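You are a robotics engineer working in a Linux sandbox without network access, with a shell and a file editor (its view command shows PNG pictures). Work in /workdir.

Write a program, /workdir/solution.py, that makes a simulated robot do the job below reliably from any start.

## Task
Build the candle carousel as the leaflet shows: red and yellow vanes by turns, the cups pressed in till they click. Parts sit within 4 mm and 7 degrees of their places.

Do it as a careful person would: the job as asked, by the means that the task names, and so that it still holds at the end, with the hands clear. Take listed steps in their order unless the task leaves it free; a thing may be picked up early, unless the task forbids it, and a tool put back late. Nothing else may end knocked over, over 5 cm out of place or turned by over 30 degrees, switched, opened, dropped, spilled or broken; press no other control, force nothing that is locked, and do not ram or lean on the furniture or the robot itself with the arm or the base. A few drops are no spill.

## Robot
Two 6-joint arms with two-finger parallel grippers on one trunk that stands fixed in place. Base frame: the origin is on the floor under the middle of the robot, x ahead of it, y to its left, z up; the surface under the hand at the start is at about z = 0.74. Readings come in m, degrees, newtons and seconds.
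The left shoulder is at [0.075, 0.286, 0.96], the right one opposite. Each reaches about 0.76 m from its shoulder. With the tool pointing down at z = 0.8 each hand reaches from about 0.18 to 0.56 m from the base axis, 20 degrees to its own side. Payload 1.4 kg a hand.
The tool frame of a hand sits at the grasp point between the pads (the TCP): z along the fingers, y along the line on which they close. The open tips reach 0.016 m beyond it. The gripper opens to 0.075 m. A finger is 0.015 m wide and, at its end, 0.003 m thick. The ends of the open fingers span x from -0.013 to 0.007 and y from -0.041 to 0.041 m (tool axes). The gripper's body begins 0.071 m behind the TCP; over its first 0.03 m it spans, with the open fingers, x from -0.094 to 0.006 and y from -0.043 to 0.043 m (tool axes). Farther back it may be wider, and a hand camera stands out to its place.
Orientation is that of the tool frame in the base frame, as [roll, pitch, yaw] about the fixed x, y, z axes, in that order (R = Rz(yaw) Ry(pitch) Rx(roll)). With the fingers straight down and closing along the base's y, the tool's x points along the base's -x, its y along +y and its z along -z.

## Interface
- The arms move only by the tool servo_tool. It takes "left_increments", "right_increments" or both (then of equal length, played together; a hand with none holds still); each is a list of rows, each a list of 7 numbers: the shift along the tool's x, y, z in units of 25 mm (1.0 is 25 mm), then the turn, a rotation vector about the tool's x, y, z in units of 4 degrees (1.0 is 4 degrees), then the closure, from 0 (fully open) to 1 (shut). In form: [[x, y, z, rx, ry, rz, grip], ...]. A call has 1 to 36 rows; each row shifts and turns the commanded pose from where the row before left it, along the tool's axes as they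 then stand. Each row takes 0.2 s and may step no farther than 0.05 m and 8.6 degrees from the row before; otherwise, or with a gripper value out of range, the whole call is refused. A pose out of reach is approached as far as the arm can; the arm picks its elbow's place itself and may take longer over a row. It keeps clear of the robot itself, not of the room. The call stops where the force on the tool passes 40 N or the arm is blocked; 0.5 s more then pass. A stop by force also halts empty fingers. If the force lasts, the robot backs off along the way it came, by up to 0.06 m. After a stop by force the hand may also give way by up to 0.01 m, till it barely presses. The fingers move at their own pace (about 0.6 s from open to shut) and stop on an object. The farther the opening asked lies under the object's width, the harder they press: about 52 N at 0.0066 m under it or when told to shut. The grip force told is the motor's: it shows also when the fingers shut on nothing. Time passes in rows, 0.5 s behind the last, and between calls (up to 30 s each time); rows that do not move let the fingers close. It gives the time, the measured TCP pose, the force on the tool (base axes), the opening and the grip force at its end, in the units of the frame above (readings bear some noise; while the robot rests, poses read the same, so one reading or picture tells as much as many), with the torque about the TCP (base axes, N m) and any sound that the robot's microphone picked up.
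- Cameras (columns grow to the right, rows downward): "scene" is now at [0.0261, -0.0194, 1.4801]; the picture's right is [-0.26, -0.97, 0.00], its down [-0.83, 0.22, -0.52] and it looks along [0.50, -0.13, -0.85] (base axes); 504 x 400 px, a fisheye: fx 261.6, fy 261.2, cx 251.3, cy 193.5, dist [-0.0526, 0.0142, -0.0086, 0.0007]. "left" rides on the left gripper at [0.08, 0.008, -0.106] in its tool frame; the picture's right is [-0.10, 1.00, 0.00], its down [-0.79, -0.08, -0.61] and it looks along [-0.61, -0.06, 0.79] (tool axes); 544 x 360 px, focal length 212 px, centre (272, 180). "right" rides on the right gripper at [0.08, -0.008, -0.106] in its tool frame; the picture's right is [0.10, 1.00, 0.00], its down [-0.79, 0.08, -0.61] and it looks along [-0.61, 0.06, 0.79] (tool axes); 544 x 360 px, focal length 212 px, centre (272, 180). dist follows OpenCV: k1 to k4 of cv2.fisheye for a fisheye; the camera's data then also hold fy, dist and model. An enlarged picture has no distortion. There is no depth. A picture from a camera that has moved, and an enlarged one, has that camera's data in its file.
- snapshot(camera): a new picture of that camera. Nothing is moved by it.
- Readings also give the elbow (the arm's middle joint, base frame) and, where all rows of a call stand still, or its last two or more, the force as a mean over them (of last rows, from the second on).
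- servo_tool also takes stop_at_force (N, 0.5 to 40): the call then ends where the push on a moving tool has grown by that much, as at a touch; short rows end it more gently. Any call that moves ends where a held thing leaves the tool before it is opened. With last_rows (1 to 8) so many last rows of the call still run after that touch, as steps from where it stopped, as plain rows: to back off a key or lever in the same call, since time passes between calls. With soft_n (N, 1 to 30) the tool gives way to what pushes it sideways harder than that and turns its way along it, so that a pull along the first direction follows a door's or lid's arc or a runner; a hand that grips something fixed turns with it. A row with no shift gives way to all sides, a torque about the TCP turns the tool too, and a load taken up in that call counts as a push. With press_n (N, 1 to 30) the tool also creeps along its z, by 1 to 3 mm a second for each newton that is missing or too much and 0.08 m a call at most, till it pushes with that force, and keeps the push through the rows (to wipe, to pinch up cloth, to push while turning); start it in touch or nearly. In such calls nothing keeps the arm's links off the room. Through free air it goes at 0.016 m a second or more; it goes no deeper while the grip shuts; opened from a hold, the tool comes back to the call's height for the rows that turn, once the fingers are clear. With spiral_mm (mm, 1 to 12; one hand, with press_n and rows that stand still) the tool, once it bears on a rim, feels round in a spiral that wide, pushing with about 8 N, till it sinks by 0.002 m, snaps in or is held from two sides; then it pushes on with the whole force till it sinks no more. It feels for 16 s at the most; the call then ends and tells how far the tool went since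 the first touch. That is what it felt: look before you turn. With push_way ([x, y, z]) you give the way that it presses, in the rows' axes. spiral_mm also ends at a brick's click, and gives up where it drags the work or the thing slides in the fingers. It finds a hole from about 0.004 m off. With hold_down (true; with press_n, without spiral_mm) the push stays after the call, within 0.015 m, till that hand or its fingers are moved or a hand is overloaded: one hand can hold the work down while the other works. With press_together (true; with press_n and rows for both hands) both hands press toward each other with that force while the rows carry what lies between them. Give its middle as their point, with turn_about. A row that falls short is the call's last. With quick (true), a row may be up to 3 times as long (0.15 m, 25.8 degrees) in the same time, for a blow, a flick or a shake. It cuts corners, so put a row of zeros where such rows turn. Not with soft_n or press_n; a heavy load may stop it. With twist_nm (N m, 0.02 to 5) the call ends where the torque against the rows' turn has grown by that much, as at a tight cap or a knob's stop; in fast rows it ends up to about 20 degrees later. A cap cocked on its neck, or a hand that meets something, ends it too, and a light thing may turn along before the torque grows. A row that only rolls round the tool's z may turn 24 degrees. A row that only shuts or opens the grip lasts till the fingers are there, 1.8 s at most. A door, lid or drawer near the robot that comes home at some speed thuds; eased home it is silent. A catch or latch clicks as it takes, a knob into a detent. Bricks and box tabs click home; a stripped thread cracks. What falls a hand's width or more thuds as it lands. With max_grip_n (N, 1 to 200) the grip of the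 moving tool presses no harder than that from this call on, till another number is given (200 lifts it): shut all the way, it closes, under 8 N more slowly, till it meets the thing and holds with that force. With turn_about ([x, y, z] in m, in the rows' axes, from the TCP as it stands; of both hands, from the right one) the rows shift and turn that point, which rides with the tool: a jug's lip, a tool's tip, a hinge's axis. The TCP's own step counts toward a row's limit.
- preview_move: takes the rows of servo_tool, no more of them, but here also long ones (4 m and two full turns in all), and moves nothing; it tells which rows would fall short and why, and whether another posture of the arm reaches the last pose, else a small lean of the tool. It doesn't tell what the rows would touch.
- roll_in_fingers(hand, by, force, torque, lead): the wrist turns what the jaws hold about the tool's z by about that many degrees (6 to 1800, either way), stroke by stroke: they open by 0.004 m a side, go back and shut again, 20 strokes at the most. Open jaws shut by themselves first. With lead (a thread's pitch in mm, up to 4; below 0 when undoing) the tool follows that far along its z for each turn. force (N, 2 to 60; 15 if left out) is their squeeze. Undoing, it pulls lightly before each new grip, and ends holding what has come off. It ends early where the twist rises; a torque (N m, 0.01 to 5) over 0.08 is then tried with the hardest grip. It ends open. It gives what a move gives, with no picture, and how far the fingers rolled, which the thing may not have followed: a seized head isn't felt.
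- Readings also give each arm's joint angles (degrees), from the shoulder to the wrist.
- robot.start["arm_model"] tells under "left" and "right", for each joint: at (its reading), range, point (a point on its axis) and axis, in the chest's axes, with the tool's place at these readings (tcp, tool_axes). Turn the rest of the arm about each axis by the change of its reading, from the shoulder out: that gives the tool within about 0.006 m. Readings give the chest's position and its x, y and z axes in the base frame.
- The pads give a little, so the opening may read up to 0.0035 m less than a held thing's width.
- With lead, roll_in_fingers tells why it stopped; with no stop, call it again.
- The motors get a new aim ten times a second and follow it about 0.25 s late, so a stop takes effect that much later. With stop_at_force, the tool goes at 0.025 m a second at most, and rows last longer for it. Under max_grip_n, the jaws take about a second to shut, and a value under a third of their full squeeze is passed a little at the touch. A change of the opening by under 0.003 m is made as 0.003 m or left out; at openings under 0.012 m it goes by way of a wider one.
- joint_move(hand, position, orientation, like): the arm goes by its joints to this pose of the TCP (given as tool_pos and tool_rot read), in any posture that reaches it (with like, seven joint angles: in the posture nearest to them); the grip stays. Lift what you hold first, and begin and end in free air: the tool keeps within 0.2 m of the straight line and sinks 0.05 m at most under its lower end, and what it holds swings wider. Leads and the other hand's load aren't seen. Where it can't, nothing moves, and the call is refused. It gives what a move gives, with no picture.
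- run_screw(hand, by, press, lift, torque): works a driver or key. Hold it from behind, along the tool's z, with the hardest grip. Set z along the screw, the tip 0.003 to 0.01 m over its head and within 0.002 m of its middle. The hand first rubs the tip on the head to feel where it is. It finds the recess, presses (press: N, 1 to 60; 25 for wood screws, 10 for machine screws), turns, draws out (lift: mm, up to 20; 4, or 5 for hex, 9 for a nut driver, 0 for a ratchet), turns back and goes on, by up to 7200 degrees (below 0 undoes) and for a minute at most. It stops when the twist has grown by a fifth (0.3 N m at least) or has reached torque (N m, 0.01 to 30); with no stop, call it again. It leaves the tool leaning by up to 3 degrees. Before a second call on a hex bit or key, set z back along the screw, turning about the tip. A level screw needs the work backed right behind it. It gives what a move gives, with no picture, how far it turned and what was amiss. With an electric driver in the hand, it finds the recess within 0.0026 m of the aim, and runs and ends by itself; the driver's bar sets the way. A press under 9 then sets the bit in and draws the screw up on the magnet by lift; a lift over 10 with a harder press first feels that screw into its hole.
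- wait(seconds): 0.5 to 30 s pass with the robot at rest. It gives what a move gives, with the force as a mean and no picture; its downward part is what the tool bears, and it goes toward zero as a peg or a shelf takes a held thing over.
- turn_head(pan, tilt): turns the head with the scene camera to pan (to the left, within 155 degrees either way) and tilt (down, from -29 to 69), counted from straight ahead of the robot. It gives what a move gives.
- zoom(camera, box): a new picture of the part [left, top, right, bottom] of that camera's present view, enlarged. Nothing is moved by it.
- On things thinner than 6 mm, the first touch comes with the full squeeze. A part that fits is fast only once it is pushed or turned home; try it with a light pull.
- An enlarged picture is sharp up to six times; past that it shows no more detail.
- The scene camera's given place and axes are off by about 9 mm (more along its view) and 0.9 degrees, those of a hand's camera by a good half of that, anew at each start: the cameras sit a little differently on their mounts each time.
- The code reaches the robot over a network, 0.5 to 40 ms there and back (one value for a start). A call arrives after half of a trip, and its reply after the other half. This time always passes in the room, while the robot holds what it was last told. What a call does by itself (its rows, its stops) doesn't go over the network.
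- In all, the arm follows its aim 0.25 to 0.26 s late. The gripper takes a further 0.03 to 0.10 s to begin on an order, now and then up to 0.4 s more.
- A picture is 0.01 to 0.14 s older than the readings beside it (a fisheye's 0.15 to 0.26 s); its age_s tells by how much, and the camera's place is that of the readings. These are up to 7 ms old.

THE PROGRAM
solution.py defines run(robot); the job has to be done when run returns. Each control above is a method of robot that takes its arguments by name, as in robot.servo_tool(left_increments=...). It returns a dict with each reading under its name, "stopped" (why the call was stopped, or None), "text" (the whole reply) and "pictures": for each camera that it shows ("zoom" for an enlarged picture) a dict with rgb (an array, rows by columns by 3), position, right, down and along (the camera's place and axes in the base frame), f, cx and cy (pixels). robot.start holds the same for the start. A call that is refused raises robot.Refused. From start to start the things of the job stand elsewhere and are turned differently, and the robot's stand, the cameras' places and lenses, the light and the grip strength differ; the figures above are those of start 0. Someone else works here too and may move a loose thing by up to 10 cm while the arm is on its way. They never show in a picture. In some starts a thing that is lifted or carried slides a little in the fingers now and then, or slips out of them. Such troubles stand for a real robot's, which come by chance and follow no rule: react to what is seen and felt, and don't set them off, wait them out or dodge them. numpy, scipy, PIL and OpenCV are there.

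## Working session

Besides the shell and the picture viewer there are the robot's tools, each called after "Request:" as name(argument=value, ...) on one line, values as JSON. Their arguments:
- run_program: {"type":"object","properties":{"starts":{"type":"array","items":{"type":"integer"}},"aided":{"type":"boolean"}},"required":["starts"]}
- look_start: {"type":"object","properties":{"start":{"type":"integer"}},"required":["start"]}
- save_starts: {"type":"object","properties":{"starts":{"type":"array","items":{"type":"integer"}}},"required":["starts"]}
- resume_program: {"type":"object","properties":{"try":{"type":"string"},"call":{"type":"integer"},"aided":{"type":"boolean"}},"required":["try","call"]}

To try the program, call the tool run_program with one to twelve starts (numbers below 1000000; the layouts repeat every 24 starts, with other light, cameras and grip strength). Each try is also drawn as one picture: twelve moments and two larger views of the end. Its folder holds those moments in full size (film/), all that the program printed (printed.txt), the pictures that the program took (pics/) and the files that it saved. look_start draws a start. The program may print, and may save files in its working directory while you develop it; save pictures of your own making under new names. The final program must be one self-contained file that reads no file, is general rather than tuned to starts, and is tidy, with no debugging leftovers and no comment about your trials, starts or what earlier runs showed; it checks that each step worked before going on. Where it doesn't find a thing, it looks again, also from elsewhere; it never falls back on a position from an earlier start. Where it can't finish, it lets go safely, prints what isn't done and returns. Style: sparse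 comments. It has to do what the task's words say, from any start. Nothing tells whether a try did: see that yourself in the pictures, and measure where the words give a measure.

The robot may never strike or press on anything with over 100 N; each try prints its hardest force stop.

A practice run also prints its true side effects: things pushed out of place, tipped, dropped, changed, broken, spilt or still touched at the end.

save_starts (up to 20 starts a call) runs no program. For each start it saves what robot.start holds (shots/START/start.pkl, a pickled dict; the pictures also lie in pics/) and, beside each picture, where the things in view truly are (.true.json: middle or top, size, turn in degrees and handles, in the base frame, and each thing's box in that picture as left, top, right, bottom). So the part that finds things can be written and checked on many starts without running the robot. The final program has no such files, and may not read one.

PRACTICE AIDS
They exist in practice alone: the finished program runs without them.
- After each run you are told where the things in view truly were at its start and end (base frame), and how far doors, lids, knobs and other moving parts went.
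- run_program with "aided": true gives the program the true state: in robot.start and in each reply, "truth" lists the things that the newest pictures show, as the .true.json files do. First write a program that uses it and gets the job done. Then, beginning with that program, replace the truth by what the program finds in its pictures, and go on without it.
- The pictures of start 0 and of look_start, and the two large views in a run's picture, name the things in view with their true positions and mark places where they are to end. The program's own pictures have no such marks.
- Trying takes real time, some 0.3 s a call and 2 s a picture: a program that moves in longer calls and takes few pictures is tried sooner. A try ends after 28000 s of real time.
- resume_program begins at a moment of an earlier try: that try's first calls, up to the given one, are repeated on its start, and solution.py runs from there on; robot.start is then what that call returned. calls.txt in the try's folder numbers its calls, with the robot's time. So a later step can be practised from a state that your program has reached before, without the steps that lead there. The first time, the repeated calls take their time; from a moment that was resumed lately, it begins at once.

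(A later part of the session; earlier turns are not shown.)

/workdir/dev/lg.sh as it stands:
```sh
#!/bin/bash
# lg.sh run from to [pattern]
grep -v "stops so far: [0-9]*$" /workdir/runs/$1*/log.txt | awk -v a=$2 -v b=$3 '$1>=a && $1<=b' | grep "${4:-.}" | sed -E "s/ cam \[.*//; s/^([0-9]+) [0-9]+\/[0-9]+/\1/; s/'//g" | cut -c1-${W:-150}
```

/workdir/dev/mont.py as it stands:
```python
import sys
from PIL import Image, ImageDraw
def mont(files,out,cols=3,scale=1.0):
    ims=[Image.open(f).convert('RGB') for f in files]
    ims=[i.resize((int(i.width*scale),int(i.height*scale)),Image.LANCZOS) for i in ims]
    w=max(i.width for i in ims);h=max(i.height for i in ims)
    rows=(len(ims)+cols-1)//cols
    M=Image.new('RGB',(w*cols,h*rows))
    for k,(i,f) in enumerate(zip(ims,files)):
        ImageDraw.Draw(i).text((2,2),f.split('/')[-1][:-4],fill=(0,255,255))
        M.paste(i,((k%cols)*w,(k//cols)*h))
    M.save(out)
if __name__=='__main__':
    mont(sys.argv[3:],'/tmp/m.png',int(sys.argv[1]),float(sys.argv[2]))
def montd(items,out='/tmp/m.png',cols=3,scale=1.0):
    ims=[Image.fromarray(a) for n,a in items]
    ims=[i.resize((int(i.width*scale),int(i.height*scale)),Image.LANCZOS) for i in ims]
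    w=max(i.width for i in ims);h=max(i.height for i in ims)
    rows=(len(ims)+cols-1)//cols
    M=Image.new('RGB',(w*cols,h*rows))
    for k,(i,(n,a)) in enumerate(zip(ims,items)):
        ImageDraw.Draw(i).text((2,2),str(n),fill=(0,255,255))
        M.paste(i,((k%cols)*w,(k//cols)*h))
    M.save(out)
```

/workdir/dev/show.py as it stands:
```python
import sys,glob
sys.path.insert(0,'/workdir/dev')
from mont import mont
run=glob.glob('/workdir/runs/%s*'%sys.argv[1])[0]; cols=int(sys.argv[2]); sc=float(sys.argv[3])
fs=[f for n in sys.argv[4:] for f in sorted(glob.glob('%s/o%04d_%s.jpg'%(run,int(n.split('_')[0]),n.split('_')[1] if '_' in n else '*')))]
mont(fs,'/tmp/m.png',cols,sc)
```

```bash
cd /workdir/dev; W=170 ./lg.sh 026_start19 1245 1340 | grep -v CHECKP | head -60; python3 show.py 026_start19 3 0.8 1265 1267 1273 1280
```

```text
1245 ROUTE yellow vane 0.36 held right 0.00 [74.1 -2.2 28.5]  right 0.36 0 lean 49.22 74.82
1250 over True 0.31 26.97 0.39
1254 observe [hub, yellow vane] [0.55 0.33 0.68 0.70] 2 [0.7 -2.9 8.7 -0.4 -0.0 0.1] [0.3 1.2 -0.1 -0.2 -0.8 0.1]
1254 misfit 4.44 18.49 0.79
1255 over True 0.83 19.02 0.75
1257 observe [hub, yellow vane] [0.56 0.32 0.75 0.73] 0 [-0.19 -0.81 0.23 -0.12 -0.04 -0.20] [-0.04 -0.36 -0.25 -0.20 0.15 -0.03]
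1257 misfit 1.27 18.50 0.54
1261 over True 0.56 15.10 0.69
1262 enter 0.78 12.66 0.72 F [-0.20 0.00 0.60]
1263 enter 0.58 9.07 0.73 F [0.2 0.0 1.7]
1264 down 0.15 0.01 0.70 F [0.60 0.00 0.30]
1265 bear 3 1.01 -3.19 0.75 F [-0.3 0.4 2.7]
1267 observe [hub, yellow vane] [0.36 0.35 0.60 0.79] 0 [-0.8 -1.6 -0.8 3.2 -1.1 -0.9] [-0.2 -1.2 2.6 1.7 -0.4 -0.2]
1267 misfit 0.21 1.44 2.45
1273 observe [hub, yellow vane] [0.55 0.09 0.31 0.78] 2 [1.9 4.7 2.0 -2.5 1.0 10.2] [-10.2 9.7 1.2 -0.8 -0.7 -0.8]
1273 final 16.79 -1.10 11.88 [0.49 0.74] None
1273 TROUBLE the yellow vane doesnt sit right
1280 flat 0.35 [559.6 -148.7 750.6]
1281 carousel [0.61 0.63 0.62 0.37 0.70 0.68 0.00 0.48 0.64 0.68 0.44 0.82 0.69 0.76] [0.53 -0.01] [-0.9, 92.8, -171.2]
1281 changed pumpkin
1281 seated? pumpkin 0.00 0
1282 ROUTE yellow vane 1.41 loose right 0.39 [56.5 -2.0 28.4]  right 1.02 -40 lean 71.55 67.29
1282 CRANK -40 -40 -13 right 0.72 [0.45 -0.07 0.97] 49.09
1291 at grasp [-0.83 -0.44 -0.69 -0.48 0.42 -0.23]
1300 flat 0.32 [566.5 -152.6 740.6]
1301 carousel [0.57 0.64 0.57 0.73 0.71 0.63 0.00 0.46 0.62 0.69 0.51 0.77 0.74 0.82] [0.53 -0.01] [-0.9, 92.8, 150.7]
1301 changed yellow vane
1301 seated? pumpkin 0.57 66
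1301 seated? yellow vane 0.86 182
1302 ROUTE yellow vane 3.67 loose right 0.91 [52.9 -8.5 32.2] meet left 1.36 20 lean 61.65 90.32
1302 CRANK 20 20 23 left 0.49 [0.48 0.08 0.97] 52.59
1309 at grasp [-0.40 0.15 0.45 -0.37 0.15 -0.09]
1318 flat 0.30 [561.0 -146.4 745.6]
1319 carousel [0.61 0.63 0.64 0.73 0.71 0.67 0.00 0.47 0.46 0.71 0.54 0.66 0.80 0.72 0.80 0.73] [0.53 -0.01] [-0.9, 92.9, 169.7]
1319 changed yellow vane
1319 seated? yellow vane 0.01 167
1319 seated? yellow vane 0.08 189
1321 ROUTE yellow vane 3.28 loose right 0.90 [52.9 -8.5 32.2] meet left 0.99 0 lean 61.77 89.80
1323 closer yellow vane 0.63 [-0.1 -6.3 -0.8 -0.6 -0.4 -0.0]
1329 at grasp [-0.69 0.17 0.10 0.02 0.15 -0.68]
1330 closed yellow vane 1.90 1.50 26.60
1334 load 0.56 [8.3 0.3 22.3 1.2 21.7 -0.6] 1.90
1335 TROUBLE there is no way to bring the yellow vane to its place
1336 load 0.53 [-0.19 0.08 -0.44 0.06 -0.26 -0.12] 1.90
1340 flat 0.31 [561.9 -151.8 739.4]
```

```bash
cd /workdir; ls; ls dev src; wc -l src/*.py
```

```text
dev
pics
runs
shots
solution.py
src
start0
dev:
a_.py
basic.py
build.py
calib.py
campose.pkl
close.py
e1.py
e2.py
e_tmp.py
ed.py
fake.py
fit_base.py
fit_boards.py
fit_close.py
fit_finger.py
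fit_finger2.py
fit_k.py
fit_kin.py
fit_lathes.py
fit_vane.py
fit_vane0.py
fit_vane2.py
hdr.py
kin.py
lg.sh
mont.py
picrobot.py
plot.py
rec.py
replay.py
show.py
skip.txt
src_023
src_026
stats.py
t_bad.py
t_block.py
t_dbg.py
t_fake.py
t_far.py
t_find.py
t_fs.py
t_hub.py
t_lag.py
t_lag2.py
t_lag3.py
t_lift.py
t_list.py
t_look.py
t_map.py
t_plan.py
t_reach.py
t_rest.py
t_route.py
t_seq.py
t_slew.py
t_slew2.py
t_take.py
t_takes.py
t_why.py
tools.py
vane_par.pkl
view_balls.py
view_hand.py
world.py
x_cal.py
x_close.py
x_drag.py
x_main.py
x_one.py
x_prev.py
x_slew.py
x_step.py
x_survey.py

src:
a_geom.py
b_parts.py
c_fit.py
d_arm.py
e_world.py
f_motion.py
g_cell.py
h_find.py
i_look.py
j_grips.py
k_moves.py
l_job.py
   304 src/a_geom.py
   128 src/b_parts.py
   217 src/c_fit.py
   131 src/d_arm.py
   162 src/e_world.py
   285 src/f_motion.py
   118 src/g_cell.py
   390 src/h_find.py
   236 src/i_look.py
   417 src/j_grips.py
   268 src/k_moves.py
   140 src/l_job.py
  2796 total
```

```bash
cd /workdir; cat src/k_moves.py
```

```text
# ---------------------------------------------------------------- taking, handing over, fitting

@contextlib.contextmanager
def attempt(*stances):
    """Remembers stances at which there was trouble, so that others are tried next."""
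    try:
        yield
    except Trouble:
        for stance in stances:
            stance.arm.failures.append(stance.tool)
        raise


def go(cell, arm, T):
    """Takes the hand to the pose, with the other one out of the way."""
    cell.park(cell.other(arm))
    arm.travel(arm.model.joints_for(T))


def come_to(arm, tool):
    """From BACK before the pose, puts the open fingers round the part."""
    arm.reach(tool @ shift(z=-0.042), (2, 1.5, 4), tool[:3, :3], 3)
    arm.glide(tool, 0.016)
    arm.reach(tool, (1.2, 1.2, 1.5), tool[:3, :3], 4)
    note("at grasp", gap(tool, arm.pose()) * MD)  #D


def close_on(stance, thing):
    arm = stance.arm
    arm.set_opening(0, max_grip_n=45 if thing.name == "cup" else 25)
    note("closed", thing.name, arm.opening / MM, stance.width / MM, arm.squeeze)  #D
    if arm.opening < stance.width - 0.007:
        raise Trouble(f"the fingers missed the {thing.name}")
    arm.load, arm.hold, arm.width = thing, stance.hold, stance.width
    thing.state, thing.parent, thing.socket, thing.holder = "held", None, None, None


def let_go(arm, opening):
    arm.load = None
    arm.set_opening(opening)
    arm.glide(arm.pose() @ shift(z=-BACK), 0.02)


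def has_moved(thing, planned):
    moved = gap(thing.pose @ frame(thing.shape.centre), planned @ frame(thing.shape.centre))
    return np.linalg.norm(moved[:3]) > 0.012 or np.linalg.norm(moved[3:]) > np.radians(8)


def take(cell, stance):
    arm, thing = stance.arm, stance.target
    arm.asked, planned = stance.opening, thing.pose
    go(cell, arm, stance.tool @ shift(z=-BACK))
    look_closer(cell, arm, thing)
    if thing.kind.family != "vane":
        thing.pose = frame(thing.pose[:3, 3], swing(planned[:3, 2], thing.pose[:3, 2]) @ planned[:3, :3])
    if has_moved(thing, planned):
        return
    tool = thing.pose @ inv(planned) @ stance.tool
    come_to(arm, tool)
    lying = inv(tool) @ thing.pose
    close_on(stance, thing)
    arm.glide(shift(z=0.03) @ arm.pose(), 0.012)
    look_at_load(cell, arm, lying)


def hand_over(cell, giving, taking):
    giver, taker, thing = giving.arm, taking.arm, giving.arm.load
    go(cell, giver, giving.tool)
    taker.asked = taking.opening
    taker.travel(taker.model.joints_for(thing.pose @ inv(taking.hold) @ shift(z=-BACK)))
    if observe(cell, [taker, giver], {thing: spread(2.5, 3)}, whole_of(thing))[0] < 0.35:
        raise Trouble(f"the {thing.name} isn't where it should be in the fingers")
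    come_to(taker, thing.pose @ inv(taking.hold))
    close_on(taking, thing)
    let_go(giver, giving.opening)
    cell.park(giver)
    look_at_load(cell, taker)


def lay_down(cell, stance):
    arm, thing = stance.arm, stance.arm.load

    def over_table(height):
        lowest = apply(stance.tool @ arm.hold, thing.shape.skin(0.004))[:, 2].min()
        return shift(z=max(TABLE_Z - lowest, 0) + height) @ stance.tool

    go(cell, arm, over_table(0.03))
    look_at_load(cell, arm)
    arm.glide(over_table(0.004), 0.015)
    arm.step(over_table(-0.001), force=np.zeros(3))
    thing.state, thing.look = "loose", None
    let_go(arm, stance.opening)
    cell.forget(thing)
    review(cell)


def push_round(arm, tool, stroke, play):
    come_to(arm, tool)
    way = np.linspace(0, stroke.degrees + play, int(abs(stroke.degrees + play) / 6) + 2)
    stops = [arm.pose()] + [stroke.arc(tool, a) for a in way[1:]]
    why = arm.follow([arm.leg(b, TIP, a) for a, b in zip(stops, stops[1:])])
    stroke.thing.pose = stroke.turn(stroke.degrees) @ stroke.thing.pose
    arm.cell.settle([stroke.thing])
    if why or arm.push() > 8:
        raise Trouble(f"the {stroke.thing.name} doesn't turn")
    arm.step(stroke.arc(tool, stroke.degrees))
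    arm.glide(arm.pose() @ shift(z=-BACK))


def crank(cell, degrees):
    """Pushes the carousel round, as far toward that as one stroke goes."""
    for most in (80, 60, 40, 30):
        stance = best_crank(cell, np.clip(degrees, -most, most))
        if stance:
            break
    else:
        raise Trouble("the carousel can't be turned")
    note("CRANK", degrees, stance.target[0].degrees, stance.target[1], stance.arm.hand, stance.cost, stance.tool[:3, 3], angle(stance.tool[:3, 2], -UP))  #D
    with attempt(stance):
        stance.arm.asked = 0.0
        go(cell, stance.arm, stance.tool @ shift(z=-BACK))
        push_round(stance.arm, stance.tool, *stance.target)
    review(cell)


def slew(cell, stance):
    """Pushes one end of a lying vane round."""
    arm, (stroke, play) = stance.arm, stance.target
    thing, planned = stroke.thing, stroke.thing.pose
    arm.asked = 0.03
    go(cell, arm, stance.tool @ shift(z=-BACK))
    look_closer(cell, arm, thing)
    if has_moved(thing, planned):
        return
    moved = shift(*(thing.middle() - apply(planned, thing.shape.centre))[:2])
    arm.asked, stroke.axis = 0.0, apply(moved, stroke.axis)
    cell.misses[stroke.way] += 1
    try:
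        push_round(arm, moved @ stance.tool, stroke, play)
    finally:
        cell.forget(thing)
    review(cell)
    if any(np.linalg.norm(gap(t.pose, planned)[:3]) < 0.025 and angle(t.pose[:3, 0], planned[:3, 0]) < 25
           for t in cell.named(thing.name, "loose")):
        raise Trouble(f"the {thing.name} doesn't turn")
    cell.misses[stroke.way] -= 1


def above(arm, socket, height):
    """The tool pose at which the load is so high above its seat."""
    seat, part = socket.pose() @ shift(z=height), arm.load.pose
    if arm.load.kind.family != "vane":
        seat = frame(seat[:3, 3], swing(part[:3, 2], seat[:3, 2]) @ part[:3, :3])
    return seat @ inv(arm.hold)


def sight_socket(cell, arm, lookout, socket, looseness=1.0, height=1.5):
    thing, parent = arm.load, socket.parent
    focus = np.vstack([whole_of(thing), apply(socket.pose(), box_around([0, 0, socket.depth], [0.05, 0.05, 0.02]))])
    scores = observe(cell, [arm, lookout], {parent: standing(parent, height), thing: in_fingers(arm, looseness)}, focus)
    note("misfit", *socket.misfit(thing))  #D
    if min(scores) < 0.3:
        raise Trouble(f"the {(thing if scores[0] > scores[1] else parent).name} doesn't show where it should")


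def line_up(arm, socket, gap_mm, tolerance):
    """Brings the load's foot so far over the socket's rim."""
    seated = arm.model.joints_for(above(arm, socket, 0))
    if arm.model.room(seated) < 1 or arm.clearance(seated, arm.width, mate=False)[0] < -MM:
        raise Trouble(f"the {arm.load.name} can't be fitted as it is held")
    done = arm.reach(above(arm, socket, socket.depth + gap_mm * MM), (tolerance, tolerance, 1.5), point=arm.hold[:3, 3])
    note("over", done, *socket.misfit(arm.load))  #D


def enter(arm, socket):
    """Lowers the load's foot past the rim; if it stays on the rim, rubs it round lightly. Tells whether it went in."""
    foot, rim = arm.hold[:3, 3], socket.depth / MM

    def inside():
        return socket.misfit(arm.load)[1] < rim - 3.5

    for sunk in (2, 5, 7):
        if not inside():
            arm.step(above(arm, socket, (rim - sunk) * MM), foot, np.zeros(3))
            note("enter", *socket.misfit(arm.load), "F", arm.force)  #D
    for radius in (0.9, 1.8):
        if not inside():
            middle = above(arm, socket, (socket.misfit(arm.load)[1] - 0.5) * MM)
            stops = [arm.pose()] + [shift(*xy) @ middle for xy in circle(0, 0, radius * MM, 5)[[0, 2, 4, 1, 3]]] + [middle]
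            arm.follow([arm.leg(b, foot, a) for a, b in zip(stops, stops[1:])], -2 * UP)
            note("rubbed", *socket.misfit(arm.load), "F", arm.force)  #D
    return inside()


def lower(arm, socket):
    for left in np.arange(0, socket.misfit(arm.load)[1] - 1, 20)[::-1]:
        arm.step(above(arm, socket, left * MM), arm.hold[:3, 3], np.zeros(3), 14)
    note("down", *socket.misfit(arm.load), "F", arm.force)  #D


def press_in(cell, arm, socket):
    """Pushes a cup harder and harder till it clicks."""
    lower(arm, socket)
    rest, clicks = arm.q + arm.sag, cell.clicks
    for force in (9, 15, 21, 27, 35):
        why = arm.play([rest + arm.give(-force * UP)], 0.016)
        note("bear", force, *socket.misfit(arm.load), "F", arm.force)  #D
        if why or cell.clicks > clicks:
            break
    arm.play([rest], 0.025)
    arm.ease()
    note("rest", *socket.misfit(arm.load), "F", arm.force)  #D
    if cell.clicks == clicks and socket.misfit(arm.load)[1] < 5:
        raise Trouble("the cup doesn't click")
    return cell.clicks > clicks


def slide_home(cell, arm, lookout, socket):
    """Lowers the load to its seat and sees that it hasn't slid in the fingers instead; tells whether it is home."""
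    for _ in range(3):
        lower(arm, socket)
        rest = arm.q + arm.sag
        for force in (3, 6, 10):
            why = arm.play([rest + arm.give(-force * UP)], 0.012)
            note("bear", force, *socket.misfit(arm.load), "F", arm.force)  #D
            if why or socket.misfit(arm.load)[1] < 1:
                break
        arm.ease()
        sight_socket(cell, arm, lookout, socket, 0.6, 0.15)
        beside, high, _ = socket.misfit(arm.load)
        if not 3.3 < high < socket.depth / MM - 3.5:
            return high < 3.5 and beside < 8
    return False


def fit(cell, stance):
    arm, socket, thing = stance.arm, stance.target, stance.arm.load
    go(cell, arm, shift(z=socket.depth + HOVER) @ stance.tool)
    line_up(arm, socket, 14, 2)
    lookout = post_lookout(cell, arm, socket.rim(), [thing, socket.parent])
    sight_socket(cell, arm, lookout, socket)
    for aside in (0, 0, 1.6, -1.6, 3, -3):
        aimed = Socket(socket.parent, socket.seat @ shift(y=aside * MM), socket.depth)
        line_up(arm, aimed, 6, 1.2)
        sight_socket(cell, arm, lookout, aimed, 0.5, 0.8)
        line_up(arm, aimed, 2, 0.6)
        if enter(arm, aimed) and (press_in(cell, arm, aimed) if thing.name == "cup" else slide_home(cell, arm, lookout, aimed)):
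            break
        arm.ease()
        arm.glide(shift(z=socket.depth + 0.007 - socket.misfit(thing)[1] * MM) @ arm.pose(), 0.012)
    else:
        raise Trouble(f"the {thing.name} doesn't go into its place")
    socket.receive(thing)
    let_go(arm, stance.opening)
    if thing.name != "cup":
        see_it_stays(cell, [arm, lookout], thing, socket)


def see_it_stays(cell, viewers, thing, socket):
    scores = observe(cell, viewers, {socket.parent: standing(socket.parent, 0.3), thing: spread(2, 3)}, whole_of(thing))
    beside, high, turned = socket.misfit(thing)
    note("final", beside, high, turned, scores, true_of(thing.name, thing.middle()))  #D
    if scores[1] > 0.55 and (beside > 8 or high > 5 or turned > 14):
        thing.state, thing.parent, thing.socket, thing.look = "loose", None, None, None
        raise Trouble(f"the {thing.name} doesn't sit right")
    socket.receive(thing)
```

```bash
cd /workdir; cat src/l_job.py src/f_motion.py
```

```text
# ---------------------------------------------------------------- the job

PATIENCE, AWKWARD = 20, 2.1


class Impasse(Trouble):
    """A trouble that trying again is unlikely to mend."""


def advance(cell, kind):
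    """Does the next thing toward fitting a part of that kind."""
    if not cell.named(kind.name, "held") + cell.named(kind.name, "loose"):
        look_around(cell, kind)
    things = cell.named(kind.name, "held") or cell.named(kind.name, "loose")
    if not things:
        raise Impasse(f"no {kind.name} is to be seen")
    route = best_route(cell, things, free_sockets(cell, kind))
    if kind.family == "vane" and (not route.start or route.start.cost > AWKWARD):
        for thing in things:
            stance = thing.state == "loose" and not thing.holder and best_slew(cell, thing)
            if stance:
                note("SLEW", thing.middle(), heading(thing.pose[:, 0]), stance.arm.hand, stance.cost, stance.target[0].degrees, stance.target[1], route.start and route.start.cost)  #D
                with attempt(stance):
                    return slew(cell, stance)
    if not route.start:
        raise Impasse(f"there is no way to bring the {kind.name} to its place")
    start, end = route.start, route.end or route.stop  #D
    note("ROUTE", kind.name, route.cost, things[0].state, start.arm.hand, start.cost, inv(start.hold)[:3, 3] / MM, "meet" if route.meeting else "stop" if route.stop else "", end.arm.hand, end.cost, end.crank, "lean", angle(start.tool[:3, 2], -UP), angle(end.tool[:3, 2], -UP))  #D
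    if route.end and route.end.crank:
        crank(cell, route.end.crank)
    elif things[0].state == "loose":
        with attempt(route.start):
            take(cell, route.start)
    elif route.meeting:
        with attempt(*route.meeting):
            hand_over(cell, *route.meeting)
    elif route.stop:
        with attempt(route.stop):
            lay_down(cell, route.stop)
    else:
        with attempt(route.end):
            fit(cell, route.end)
        review(cell)


def recover(cell):
    """Backs the hands off, finds out what they still hold, and looks at the table afresh."""
    for arm in sorted(cell.arms, key=lambda arm: arm.load is not None):
        with contextlib.suppress(Trouble):
            if arm.load and arm.opening < arm.width - 0.007:
                cell.forget(arm.load)
                arm.load = None
            if not arm.load and arm.asked < arm.opening - 0.001:
                arm.set_opening(arm.opening + SPARES[1])
            arm.retreat()
        if arm.load:
            try:
                look_at_load(cell, arm)
            except Trouble:
                cell.forget(arm.load)
                arm.load = None
                arm.set_opening(arm.opening + SPARES[1])
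    review(cell)


def undone(cell):
    kinds = KINDS.values()
    kinds = [kind for kind in kinds if kind.family not in SKIP]  #D
    return [kind for kind in kinds if len(cell.named(kind.name, "set")) < kind.count]


def empty_hands(cell):
    """Lays down whatever is still held."""
    for arm in cell.arms:
        for _ in range(2):
            with contextlib.suppress(Trouble):
                arm.retreat()
                if arm.load:
                    lay_down(cell, best_route(cell, [arm.load], []).stop or low_stop(cell, arm))


def persist(step, cell):
    for chances_left in (2, 1, 0):
        try:
            return step(cell)
        except Trouble as trouble:
            note("TROUBLE again", trouble)  #D
            if not chances_left:
                raise


def build(cell):
    """Fits the parts in the leaflet's order; a kind that makes no headway for long is left out."""
    effort = collections.Counter()
    while True:
        tasks = {kind: (kind, len(cell.named(kind.name, "set"))) for kind in KINDS.values()}
        kinds = [t.kind for t in cell.named("", "held")] or [k for k in undone(cell) if effort[tasks[k]] < PATIENCE]
        if not kinds or effort[tasks[kinds[0]]] > PATIENCE:
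            return
        task = tasks[kinds[0]]
        effort[task] += 1
        try:
            checkpoint(cell)  #D
            if effort[task] > PATIENCE:
                empty_hands(cell)
            else:
                advance(cell, kinds[0])
        except Trouble as trouble:
            print(trouble)
            note("TROUBLE", trouble)  #D
            if isinstance(trouble, Impasse):
                effort[task] = min(effort[task] + 4, PATIENCE)
            persist(recover, cell)


def finish(cell):
    empty_hands(cell)
    for arm in cell.arms:
        with contextlib.suppress(Trouble):
            cell.park(arm)


def get_ready(cell):
    review(cell)
    for arm in cell.arms:
        calibrate(cell, arm)


def run(robot):
    cell = Cell(robot)
    try:
        persist(get_ready, cell)
        build(cell)
    except Trouble as trouble:
        print(trouble)
    finish(cell)
    missing = [f"{kind.count - len(cell.named(kind.name, 'set'))} x {kind.name}" for kind in undone(cell)]
    print("Not fitted: " + ", ".join(missing) if missing else "The carousel is built.")


# ---------------------------------------------------------------- moving an arm

class Trouble(Exception):
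    """A step didn't work; the message says which."""


def between(A, B, t):
    return nudge(A, gap(B, A) * t)


def leaning(yaw, lean, roll=0.0):
    """The tool pointing down, leant toward `yaw` with its camera beneath, then rolled about the fingers."""
    return turn("z", yaw) @ turn("y", -lean) @ frame(R=np.diag([-1.0, 1, -1])) @ turn("z", roll)


class Arm:
    SWEEP = np.radians([0.55, 0.55, 0.45, 0.28, 0.2, 0.13])
    SWIVEL_PLAY = 0.14
    FRICTION = np.array([0.34, 0.75, 0.5, 0.45, 0.4, 0.25])
    STIFFNESS = np.radians([80, 80, 80, 10, 10, 10])

    def __init__(self, cell, hand):
        self.cell, self.hand, self.side = cell, hand, 1 if hand == "left" else -1
        start = cell.reply
        self.model = ArmModel(start["arm_model"][hand], frame(start["chest position"], np.array(start["chest axes"]).T))
        self.model.limits[0] = sorted(self.side * np.array([-80, 100]))
        self.model.limits[2, 0] = -68
        self.aim = self.reading = tool_reading(start, hand)
        self.q = self.model.angles(self.reading)
        self.rest = np.array([62.0 * self.side, -12, 0, -20, 0, 0])
        self.opening = self.asked = FULL_OPENING
        self.view = lens_of(start["pictures"][hand])
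        self.mount = self.told_mount = inv(self.reading) @ camera_pose(self.view)
        self.gains = np.ones(3)
        self.load = self.hold = self.width = None
        self.sag, self.aim_lost, self.failures = np.zeros(6), False, []

    def read(self, reply):
        self.reading = tool_reading(reply, self.hand)
        self.opening, self.squeeze = reply[self.hand + "_opening"], reply[self.hand + "_grip_force"]
        self.force = np.array(reply[self.hand + "_contact_force"])
        q = self.model.angles(self.reading)
        if np.isfinite(q).all():
            q[0] = np.clip(self.q[0], q[0] - self.SWIVEL_PLAY, q[0] + self.SWIVEL_PLAY)
            self.q = q
        if self.load:
            self.load.pose = self.pose() @ self.hold

    def pose(self):
        return self.model.true_pose(self.q)

    def camera(self):
        return self.pose() @ self.mount

    def balls(self, q, opening, load=None, flare=0.0):
        """Centres and radii of the balls that fill the arm, and those of a load given as (shape, hold).
        `flare` makes room for the hand to lean by so many radians about the TCP."""
        frames, (hand, radii) = self.model.frames(q), hand_balls(opening, self.hand)
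        radii = radii + flare * np.maximum(-hand.reshape(-1, len(radii), 3)[0, :, 2], 0)
        sets = [(frames[i], b[:, :3], b[:, 3]) for i, b in LINK_BALLS.items()] + [(frames[-1], hand, radii)]
        if load:
            skin = apply(load[1], load[0].skin(max(0.006, load[0].radius / 8)))
            sets.append((frames[-1], skin, np.zeros(len(skin))))
        return np.concatenate([carry(T, P) for T, P, _ in sets], -2), np.concatenate([r for _, _, r in sets])

    def carried(self):
        return (self.load.shape, self.hold) if self.load else None

    def clearance(self, q, opening, load=None, skip=(), mate=True, flare=0.0):
        centres, radii = self.balls(np.atleast_2d(q), opening, load, flare)
        things = [t for t in self.cell.things if t is not self.load and t not in skip]
        least = clearance(centres, radii, things)
        own = len(LINK_BALLS[1]) + 3
        body = (body_distance(centres[:, own:] - self.model.errors[6:9] * MM) - radii[own:]).min(1)
        least = np.minimum(least, np.where(body < 0, body, FAR))
        if mate:
            other = self.cell.other(self)
            least = np.minimum(least, ball_gaps(centres, radii, *other.balls(other.q, other.opening)) - 0.01)
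        return least

    def sweep(self, step):
        return np.linalg.norm(step * self.SWEEP, axis=-1)

    def rows(self, poses, pace):
        rows = []
        for T in poses:
            start, step = self.aim, gap(T, self.aim)
            n = int(max(np.linalg.norm(step[:3]) / pace, np.linalg.norm(step[3:]) / 0.145)) + 1
            for i in range(n):
                before, self.aim = self.aim, T if i == n - 1 else between(start, T, (i + 1) / n)
                step = inv(before) @ self.aim
                rows.append([*(step[:3, 3] / 0.025), *(np.degrees(log_rot(step[:3, :3])) / 4), 1 - self.asked / FULL_OPENING])
        return np.array(rows).tolist()

    def play(self, joints, pace=0.048, **options):
        """Commands these joint angles in turn; tells why the arm stopped short, if it did."""
        poses = self.model.pose(np.clip(joints, *self.model.limits.T)) if len(joints) else [self.aim]
        rows = self.rows(poses, pace)
        for i in range(0, len(rows), 36):
            reply = self.cell.call("servo_tool", **{self.hand + "_increments": rows[i:i + 36]}, **options)
            if reply["stopped"] or "out of reach" in reply["text"]:
                self.aim, self.aim_lost = self.reading, True
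                return reply["stopped"] or "out of reach"
        return None

    def follow(self, legs, force=None):
        """Takes the joints along each leg; the command leads them by their sag and, the way they go, by their friction.
        In touch, `force` is what the load's foot is to push with besides."""
        senses = [np.clip((leg[-1] - leg[0]) / 0.2, -1, 1) for leg in legs]
        sag = self.sag if force is None else self.sag + self.give(force)
        joints = [leg[1:] + sag + 0.8 * self.FRICTION * sense for leg, sense in zip(legs, senses)]
        taken_up = sag + 0.6 * self.FRICTION * senses[0]
        if (np.abs(taken_up - self.lead()) > self.FRICTION).any():
            joints.insert(0, [self.q + taken_up])
        why = self.play(np.vstack(joints))
        lead, moved = self.lead(), self.q - legs[-1][0]
        if not why and force is None and self.push() < 3.5:
            self.sag += 0.25 * (np.abs(moved) > 0.2) * (lead - 0.8 * self.FRICTION * np.sign(moved) - self.sag)
            self.sag = np.clip(self.sag, lead - self.FRICTION, lead + self.FRICTION)
        return why

    def give(self, force, q=None, point=None):
        """By how many degrees the joints give when a point, unless told the load's foot or the TCP, pushes with that force."""
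        if q is None:
            q, point = self.q, (self.load.pose if self.load else self.pose())[:3, 3]
        return force @ self.model.jacobian(q, point)[..., :3, :] / self.STIFFNESS

    def lead(self):
        return np.nan_to_num(self.model.angles(self.aim) - self.q)

    def push(self):
        return float(np.linalg.norm(self.force))

    def regain_aim(self):
        """After a stop the command is known only roughly; a move by the joints to where the arm is sets it afresh."""
        reply, hand = self.cell.reply, self.hand
        try:
            self.cell.call("joint_move", hand=hand, position=reply[hand + "_tool_pos"], orientation=reply[hand + "_tool_rot"],
                           like=reply[hand + "_joint angles"])
        except self.cell.robot.Refused:
            return
        self.aim, self.sag, self.aim_lost = tool_reading(reply, hand), np.zeros(6), False

    def plan(self, goal, margin, fenced=False):
        """A clear way to the goal, or None; a fenced one keeps low over the middle of the table."""
        opening, load = max(self.opening, self.asked * (not self.load)), self.carried()
        ends = np.array([self.q, goal])
        tools = self.model.true_pose(ends)
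        places = tools[:, :3, 3]
        lo = np.minimum(places.min(0) - 0.01, [0.34, -0.48, 0])
        hi = np.maximum(places.max(0) + [0.01, 0.01, 0.06], [0.64, 0.48, 0.92])

        def room(q):
            P = self.model.true_pose(q)[:, :3, 3]
            outside = np.maximum(lo - P, P - hi).max(1) * fenced
            return np.minimum(self.clearance(q, opening, load), FAR - outside)

        at_ends = room(ends)

        def clear_between(a, b):
            q = np.linspace(a, b, int(self.sweep(b - a) / 0.012) + 2)
            need = (at_ends - 0.002 + 0.12 * self.sweep(q[:, None] - ends)).min(1)
            return bool((room(q) >= np.minimum(need, margin)).all())

        if clear_between(*ends):
            return ends
        exits = self.model.joints_for(np.vstack([T for d in (0.03, 0.07) for T in (tools @ shift(z=-d), shift(z=d) @ tools)]))
        exits = exits[self.model.room(exits) > 2]
        for count in (30, 120):
            t = np.clip(self.cell.random.uniform(-0.4, 1.4, (8 * count, 1)), 0, 1)
            nodes = ends[0] * (1 - t) + ends[1] * t
            nodes += (self.cell.random.normal(size=nodes.shape) * [14, 16, 16, 22, 20, 20] + [0, -14, 0, 0, 0, 0]) \
                * self.cell.random.uniform(0.2, 1.6, t.shape)
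            nodes = nodes[self.model.room(nodes) > 4][:3 * count]
            way = route(*ends, np.vstack([exits, nodes[room(nodes) > margin + 0.005][:count]]), clear_between, self.sweep)
            if way is not None:
                return way
        return None

    def travel(self, goal, margin=0.022):
        """Goes to the joint angles along a way that is clear."""
        if self.aim_lost and self.clearance(self.q, self.opening, self.carried())[0] > 0.008:
            self.regain_aim()
        for least, fenced in [(margin, True)] * bool(self.load) + [(margin, False), (margin / 2, False)]:
            way = self.plan(goal, least, fenced)
            if way is not None:
                break
        else:
            raise Trouble(f"no clear way for the {self.hand} arm")
        legs = []
        for a, b in zip(way, way[1:]):
            T = self.model.pose(np.linspace(a, b, 200))
            shifts = np.linalg.norm(np.diff(T[:, :3, 3], axis=0), axis=1)
            turned = np.linalg.norm(np.diff(T[:, :3, :3], axis=0), axis=(1, 2)) / np.sqrt(2)
            done = np.concatenate([[0], np.cumsum(np.maximum(shifts / 0.042, np.degrees(turned) / 7.6))])
            marks = np.interp(np.linspace(0, done[-1], int(done[-1]) + 2), done, np.linspace(0, 1, 200))
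            legs.append(a + np.append(marks, [1.0] * (len(legs) < len(way) - 2))[:, None] * (b - a))
        why = self.follow(legs)
        if why:
            raise Trouble(f"the {self.hand} arm was stopped on its way ({why})")

    def ease(self):
        """Takes the push off whatever the hand bears on."""
        for _ in range(3):
            if self.push() > 3.5:
                self.play([self.q + self.sag], 0.03)

    def leg(self, T, point, start=None):
        """Joint angles along which a point of the tool goes straight to where it is at the true pose T."""
        now = (self.pose() if start is None else start) @ frame(point)
        left = gap(T @ frame(point), now)
        left[3:] *= np.linalg.norm(left[3:]) > np.radians(0.8)
        n = int(max(np.linalg.norm(left[:3]) / 0.008, np.linalg.norm(left[3:]) / 0.06)) + 3 - (start is not None)
        leg = self.model.joints_for(np.array([nudge(now, left * i / n) for i in range(n + 1)]) @ frame(-point))
        if self.model.room(leg).min() < -1:
            raise Trouble(f"the {self.hand} hand doesn't reach that far")
        return leg + self.q - self.model.joints_for(self.pose())

    def step(self, T, point=np.zeros(3), force=None, limit=8.0):
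        why = self.follow([self.leg(T, point)], force)
        if why or self.push() > limit:
            self.ease()
            raise Trouble(f"the {self.hand} hand was stopped ({why or 'it met something'})")

    def reach(self, T, tolerance, axes=np.eye(3), tries=6, point=np.zeros(3)):
        """Closes in on the true pose T till a point of the tool is within so many mm along the axes."""
        for i in range(tries + 1):
            left = gap(T @ frame(point), self.pose() @ frame(point))
            if (np.abs(left[:3] @ axes) / MM < tolerance).all() and np.linalg.norm(left[3:]) < np.radians(1.2):
                return True
            if i < tries:
                self.step(T, point)
        return False

    def glide(self, T, stride=0.02):
        """Goes straight to the true pose T, setting itself right after each stride."""
        start = self.pose()
        n = int(np.linalg.norm(T[:3, 3] - start[:3, 3]) / stride) + 1
        for i in range(n):
            self.step(between(start, T, (i + 1) / n))

    def retreat(self):
        """Leaves whatever the hand is near, by the clearest of a few short moves."""
        self.ease()
        for _ in range(5):
            now, load = self.pose(), self.carried()
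            if self.clearance(self.q, self.opening, load)[0] > 0.012:
                return
            ways = unit([UP, -now[:3, 2], UP - now[:3, 2], UP - 0.3 * now[:3, 2]])
            q = self.model.joints_for(np.array([[shift(*(way * d)) @ now for way in ways] for d in (0.006, 0.012, 0.024)]))
            able = np.nonzero(self.model.room(q).min(0) > 0)[0]
            if not len(able):
                return
            clear = [self.clearance(q[:, i], self.opening, load).mean() + 0.005 * (i == (load is None)) for i in able]
            self.glide(shift(*(0.024 * ways[able[np.argmax(clear)]])) @ now, 0.013)

    def picture(self, points):
        """An enlarged picture from the hand that holds these points."""
        P, view = apply(inv(self.camera()), points), self.view
        pixels = P[:, :2] / np.maximum(P[:, 2:], 0.02) * view["f"] + [view["cx"], view["cy"]]
        return Picture(self.cell.enlarge(self.hand, view, pixels), self.gains, self.reading @ self.told_mount)

    def screens(self):
        """What this arm hides from a camera."""
        centres, radii = self.balls(self.q, self.opening)
        big = radii > 0.0075
        return [Thing("fingers", fingers(self.opening, True), self.pose()),
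                Thing("arm", Balls(centres[big], radii[big]), np.eye(4))]

    def set_opening(self, opening, **options):
        self.asked = float(np.clip(opening, 0, FULL_OPENING))
        self.play([], **options)


def ball_gaps(centres, radii, others, other_radii):
    near = np.linalg.norm(others - np.clip(others, centres.min((0, 1)), centres.max((0, 1))), axis=1) < other_radii + 0.1
    least = np.full(len(centres), FAR + 0.01)
    if near.any():
        others, other_radii = others[near], other_radii[near]
        i, j = np.nonzero(((centres > others.min(0) - 0.15) & (centres < others.max(0) + 0.15)).all(-1))
        if len(i):
            np.minimum.at(least, i, (cdist(centres[i, j], others) - other_radii).min(1) - radii[j])
    return least
```

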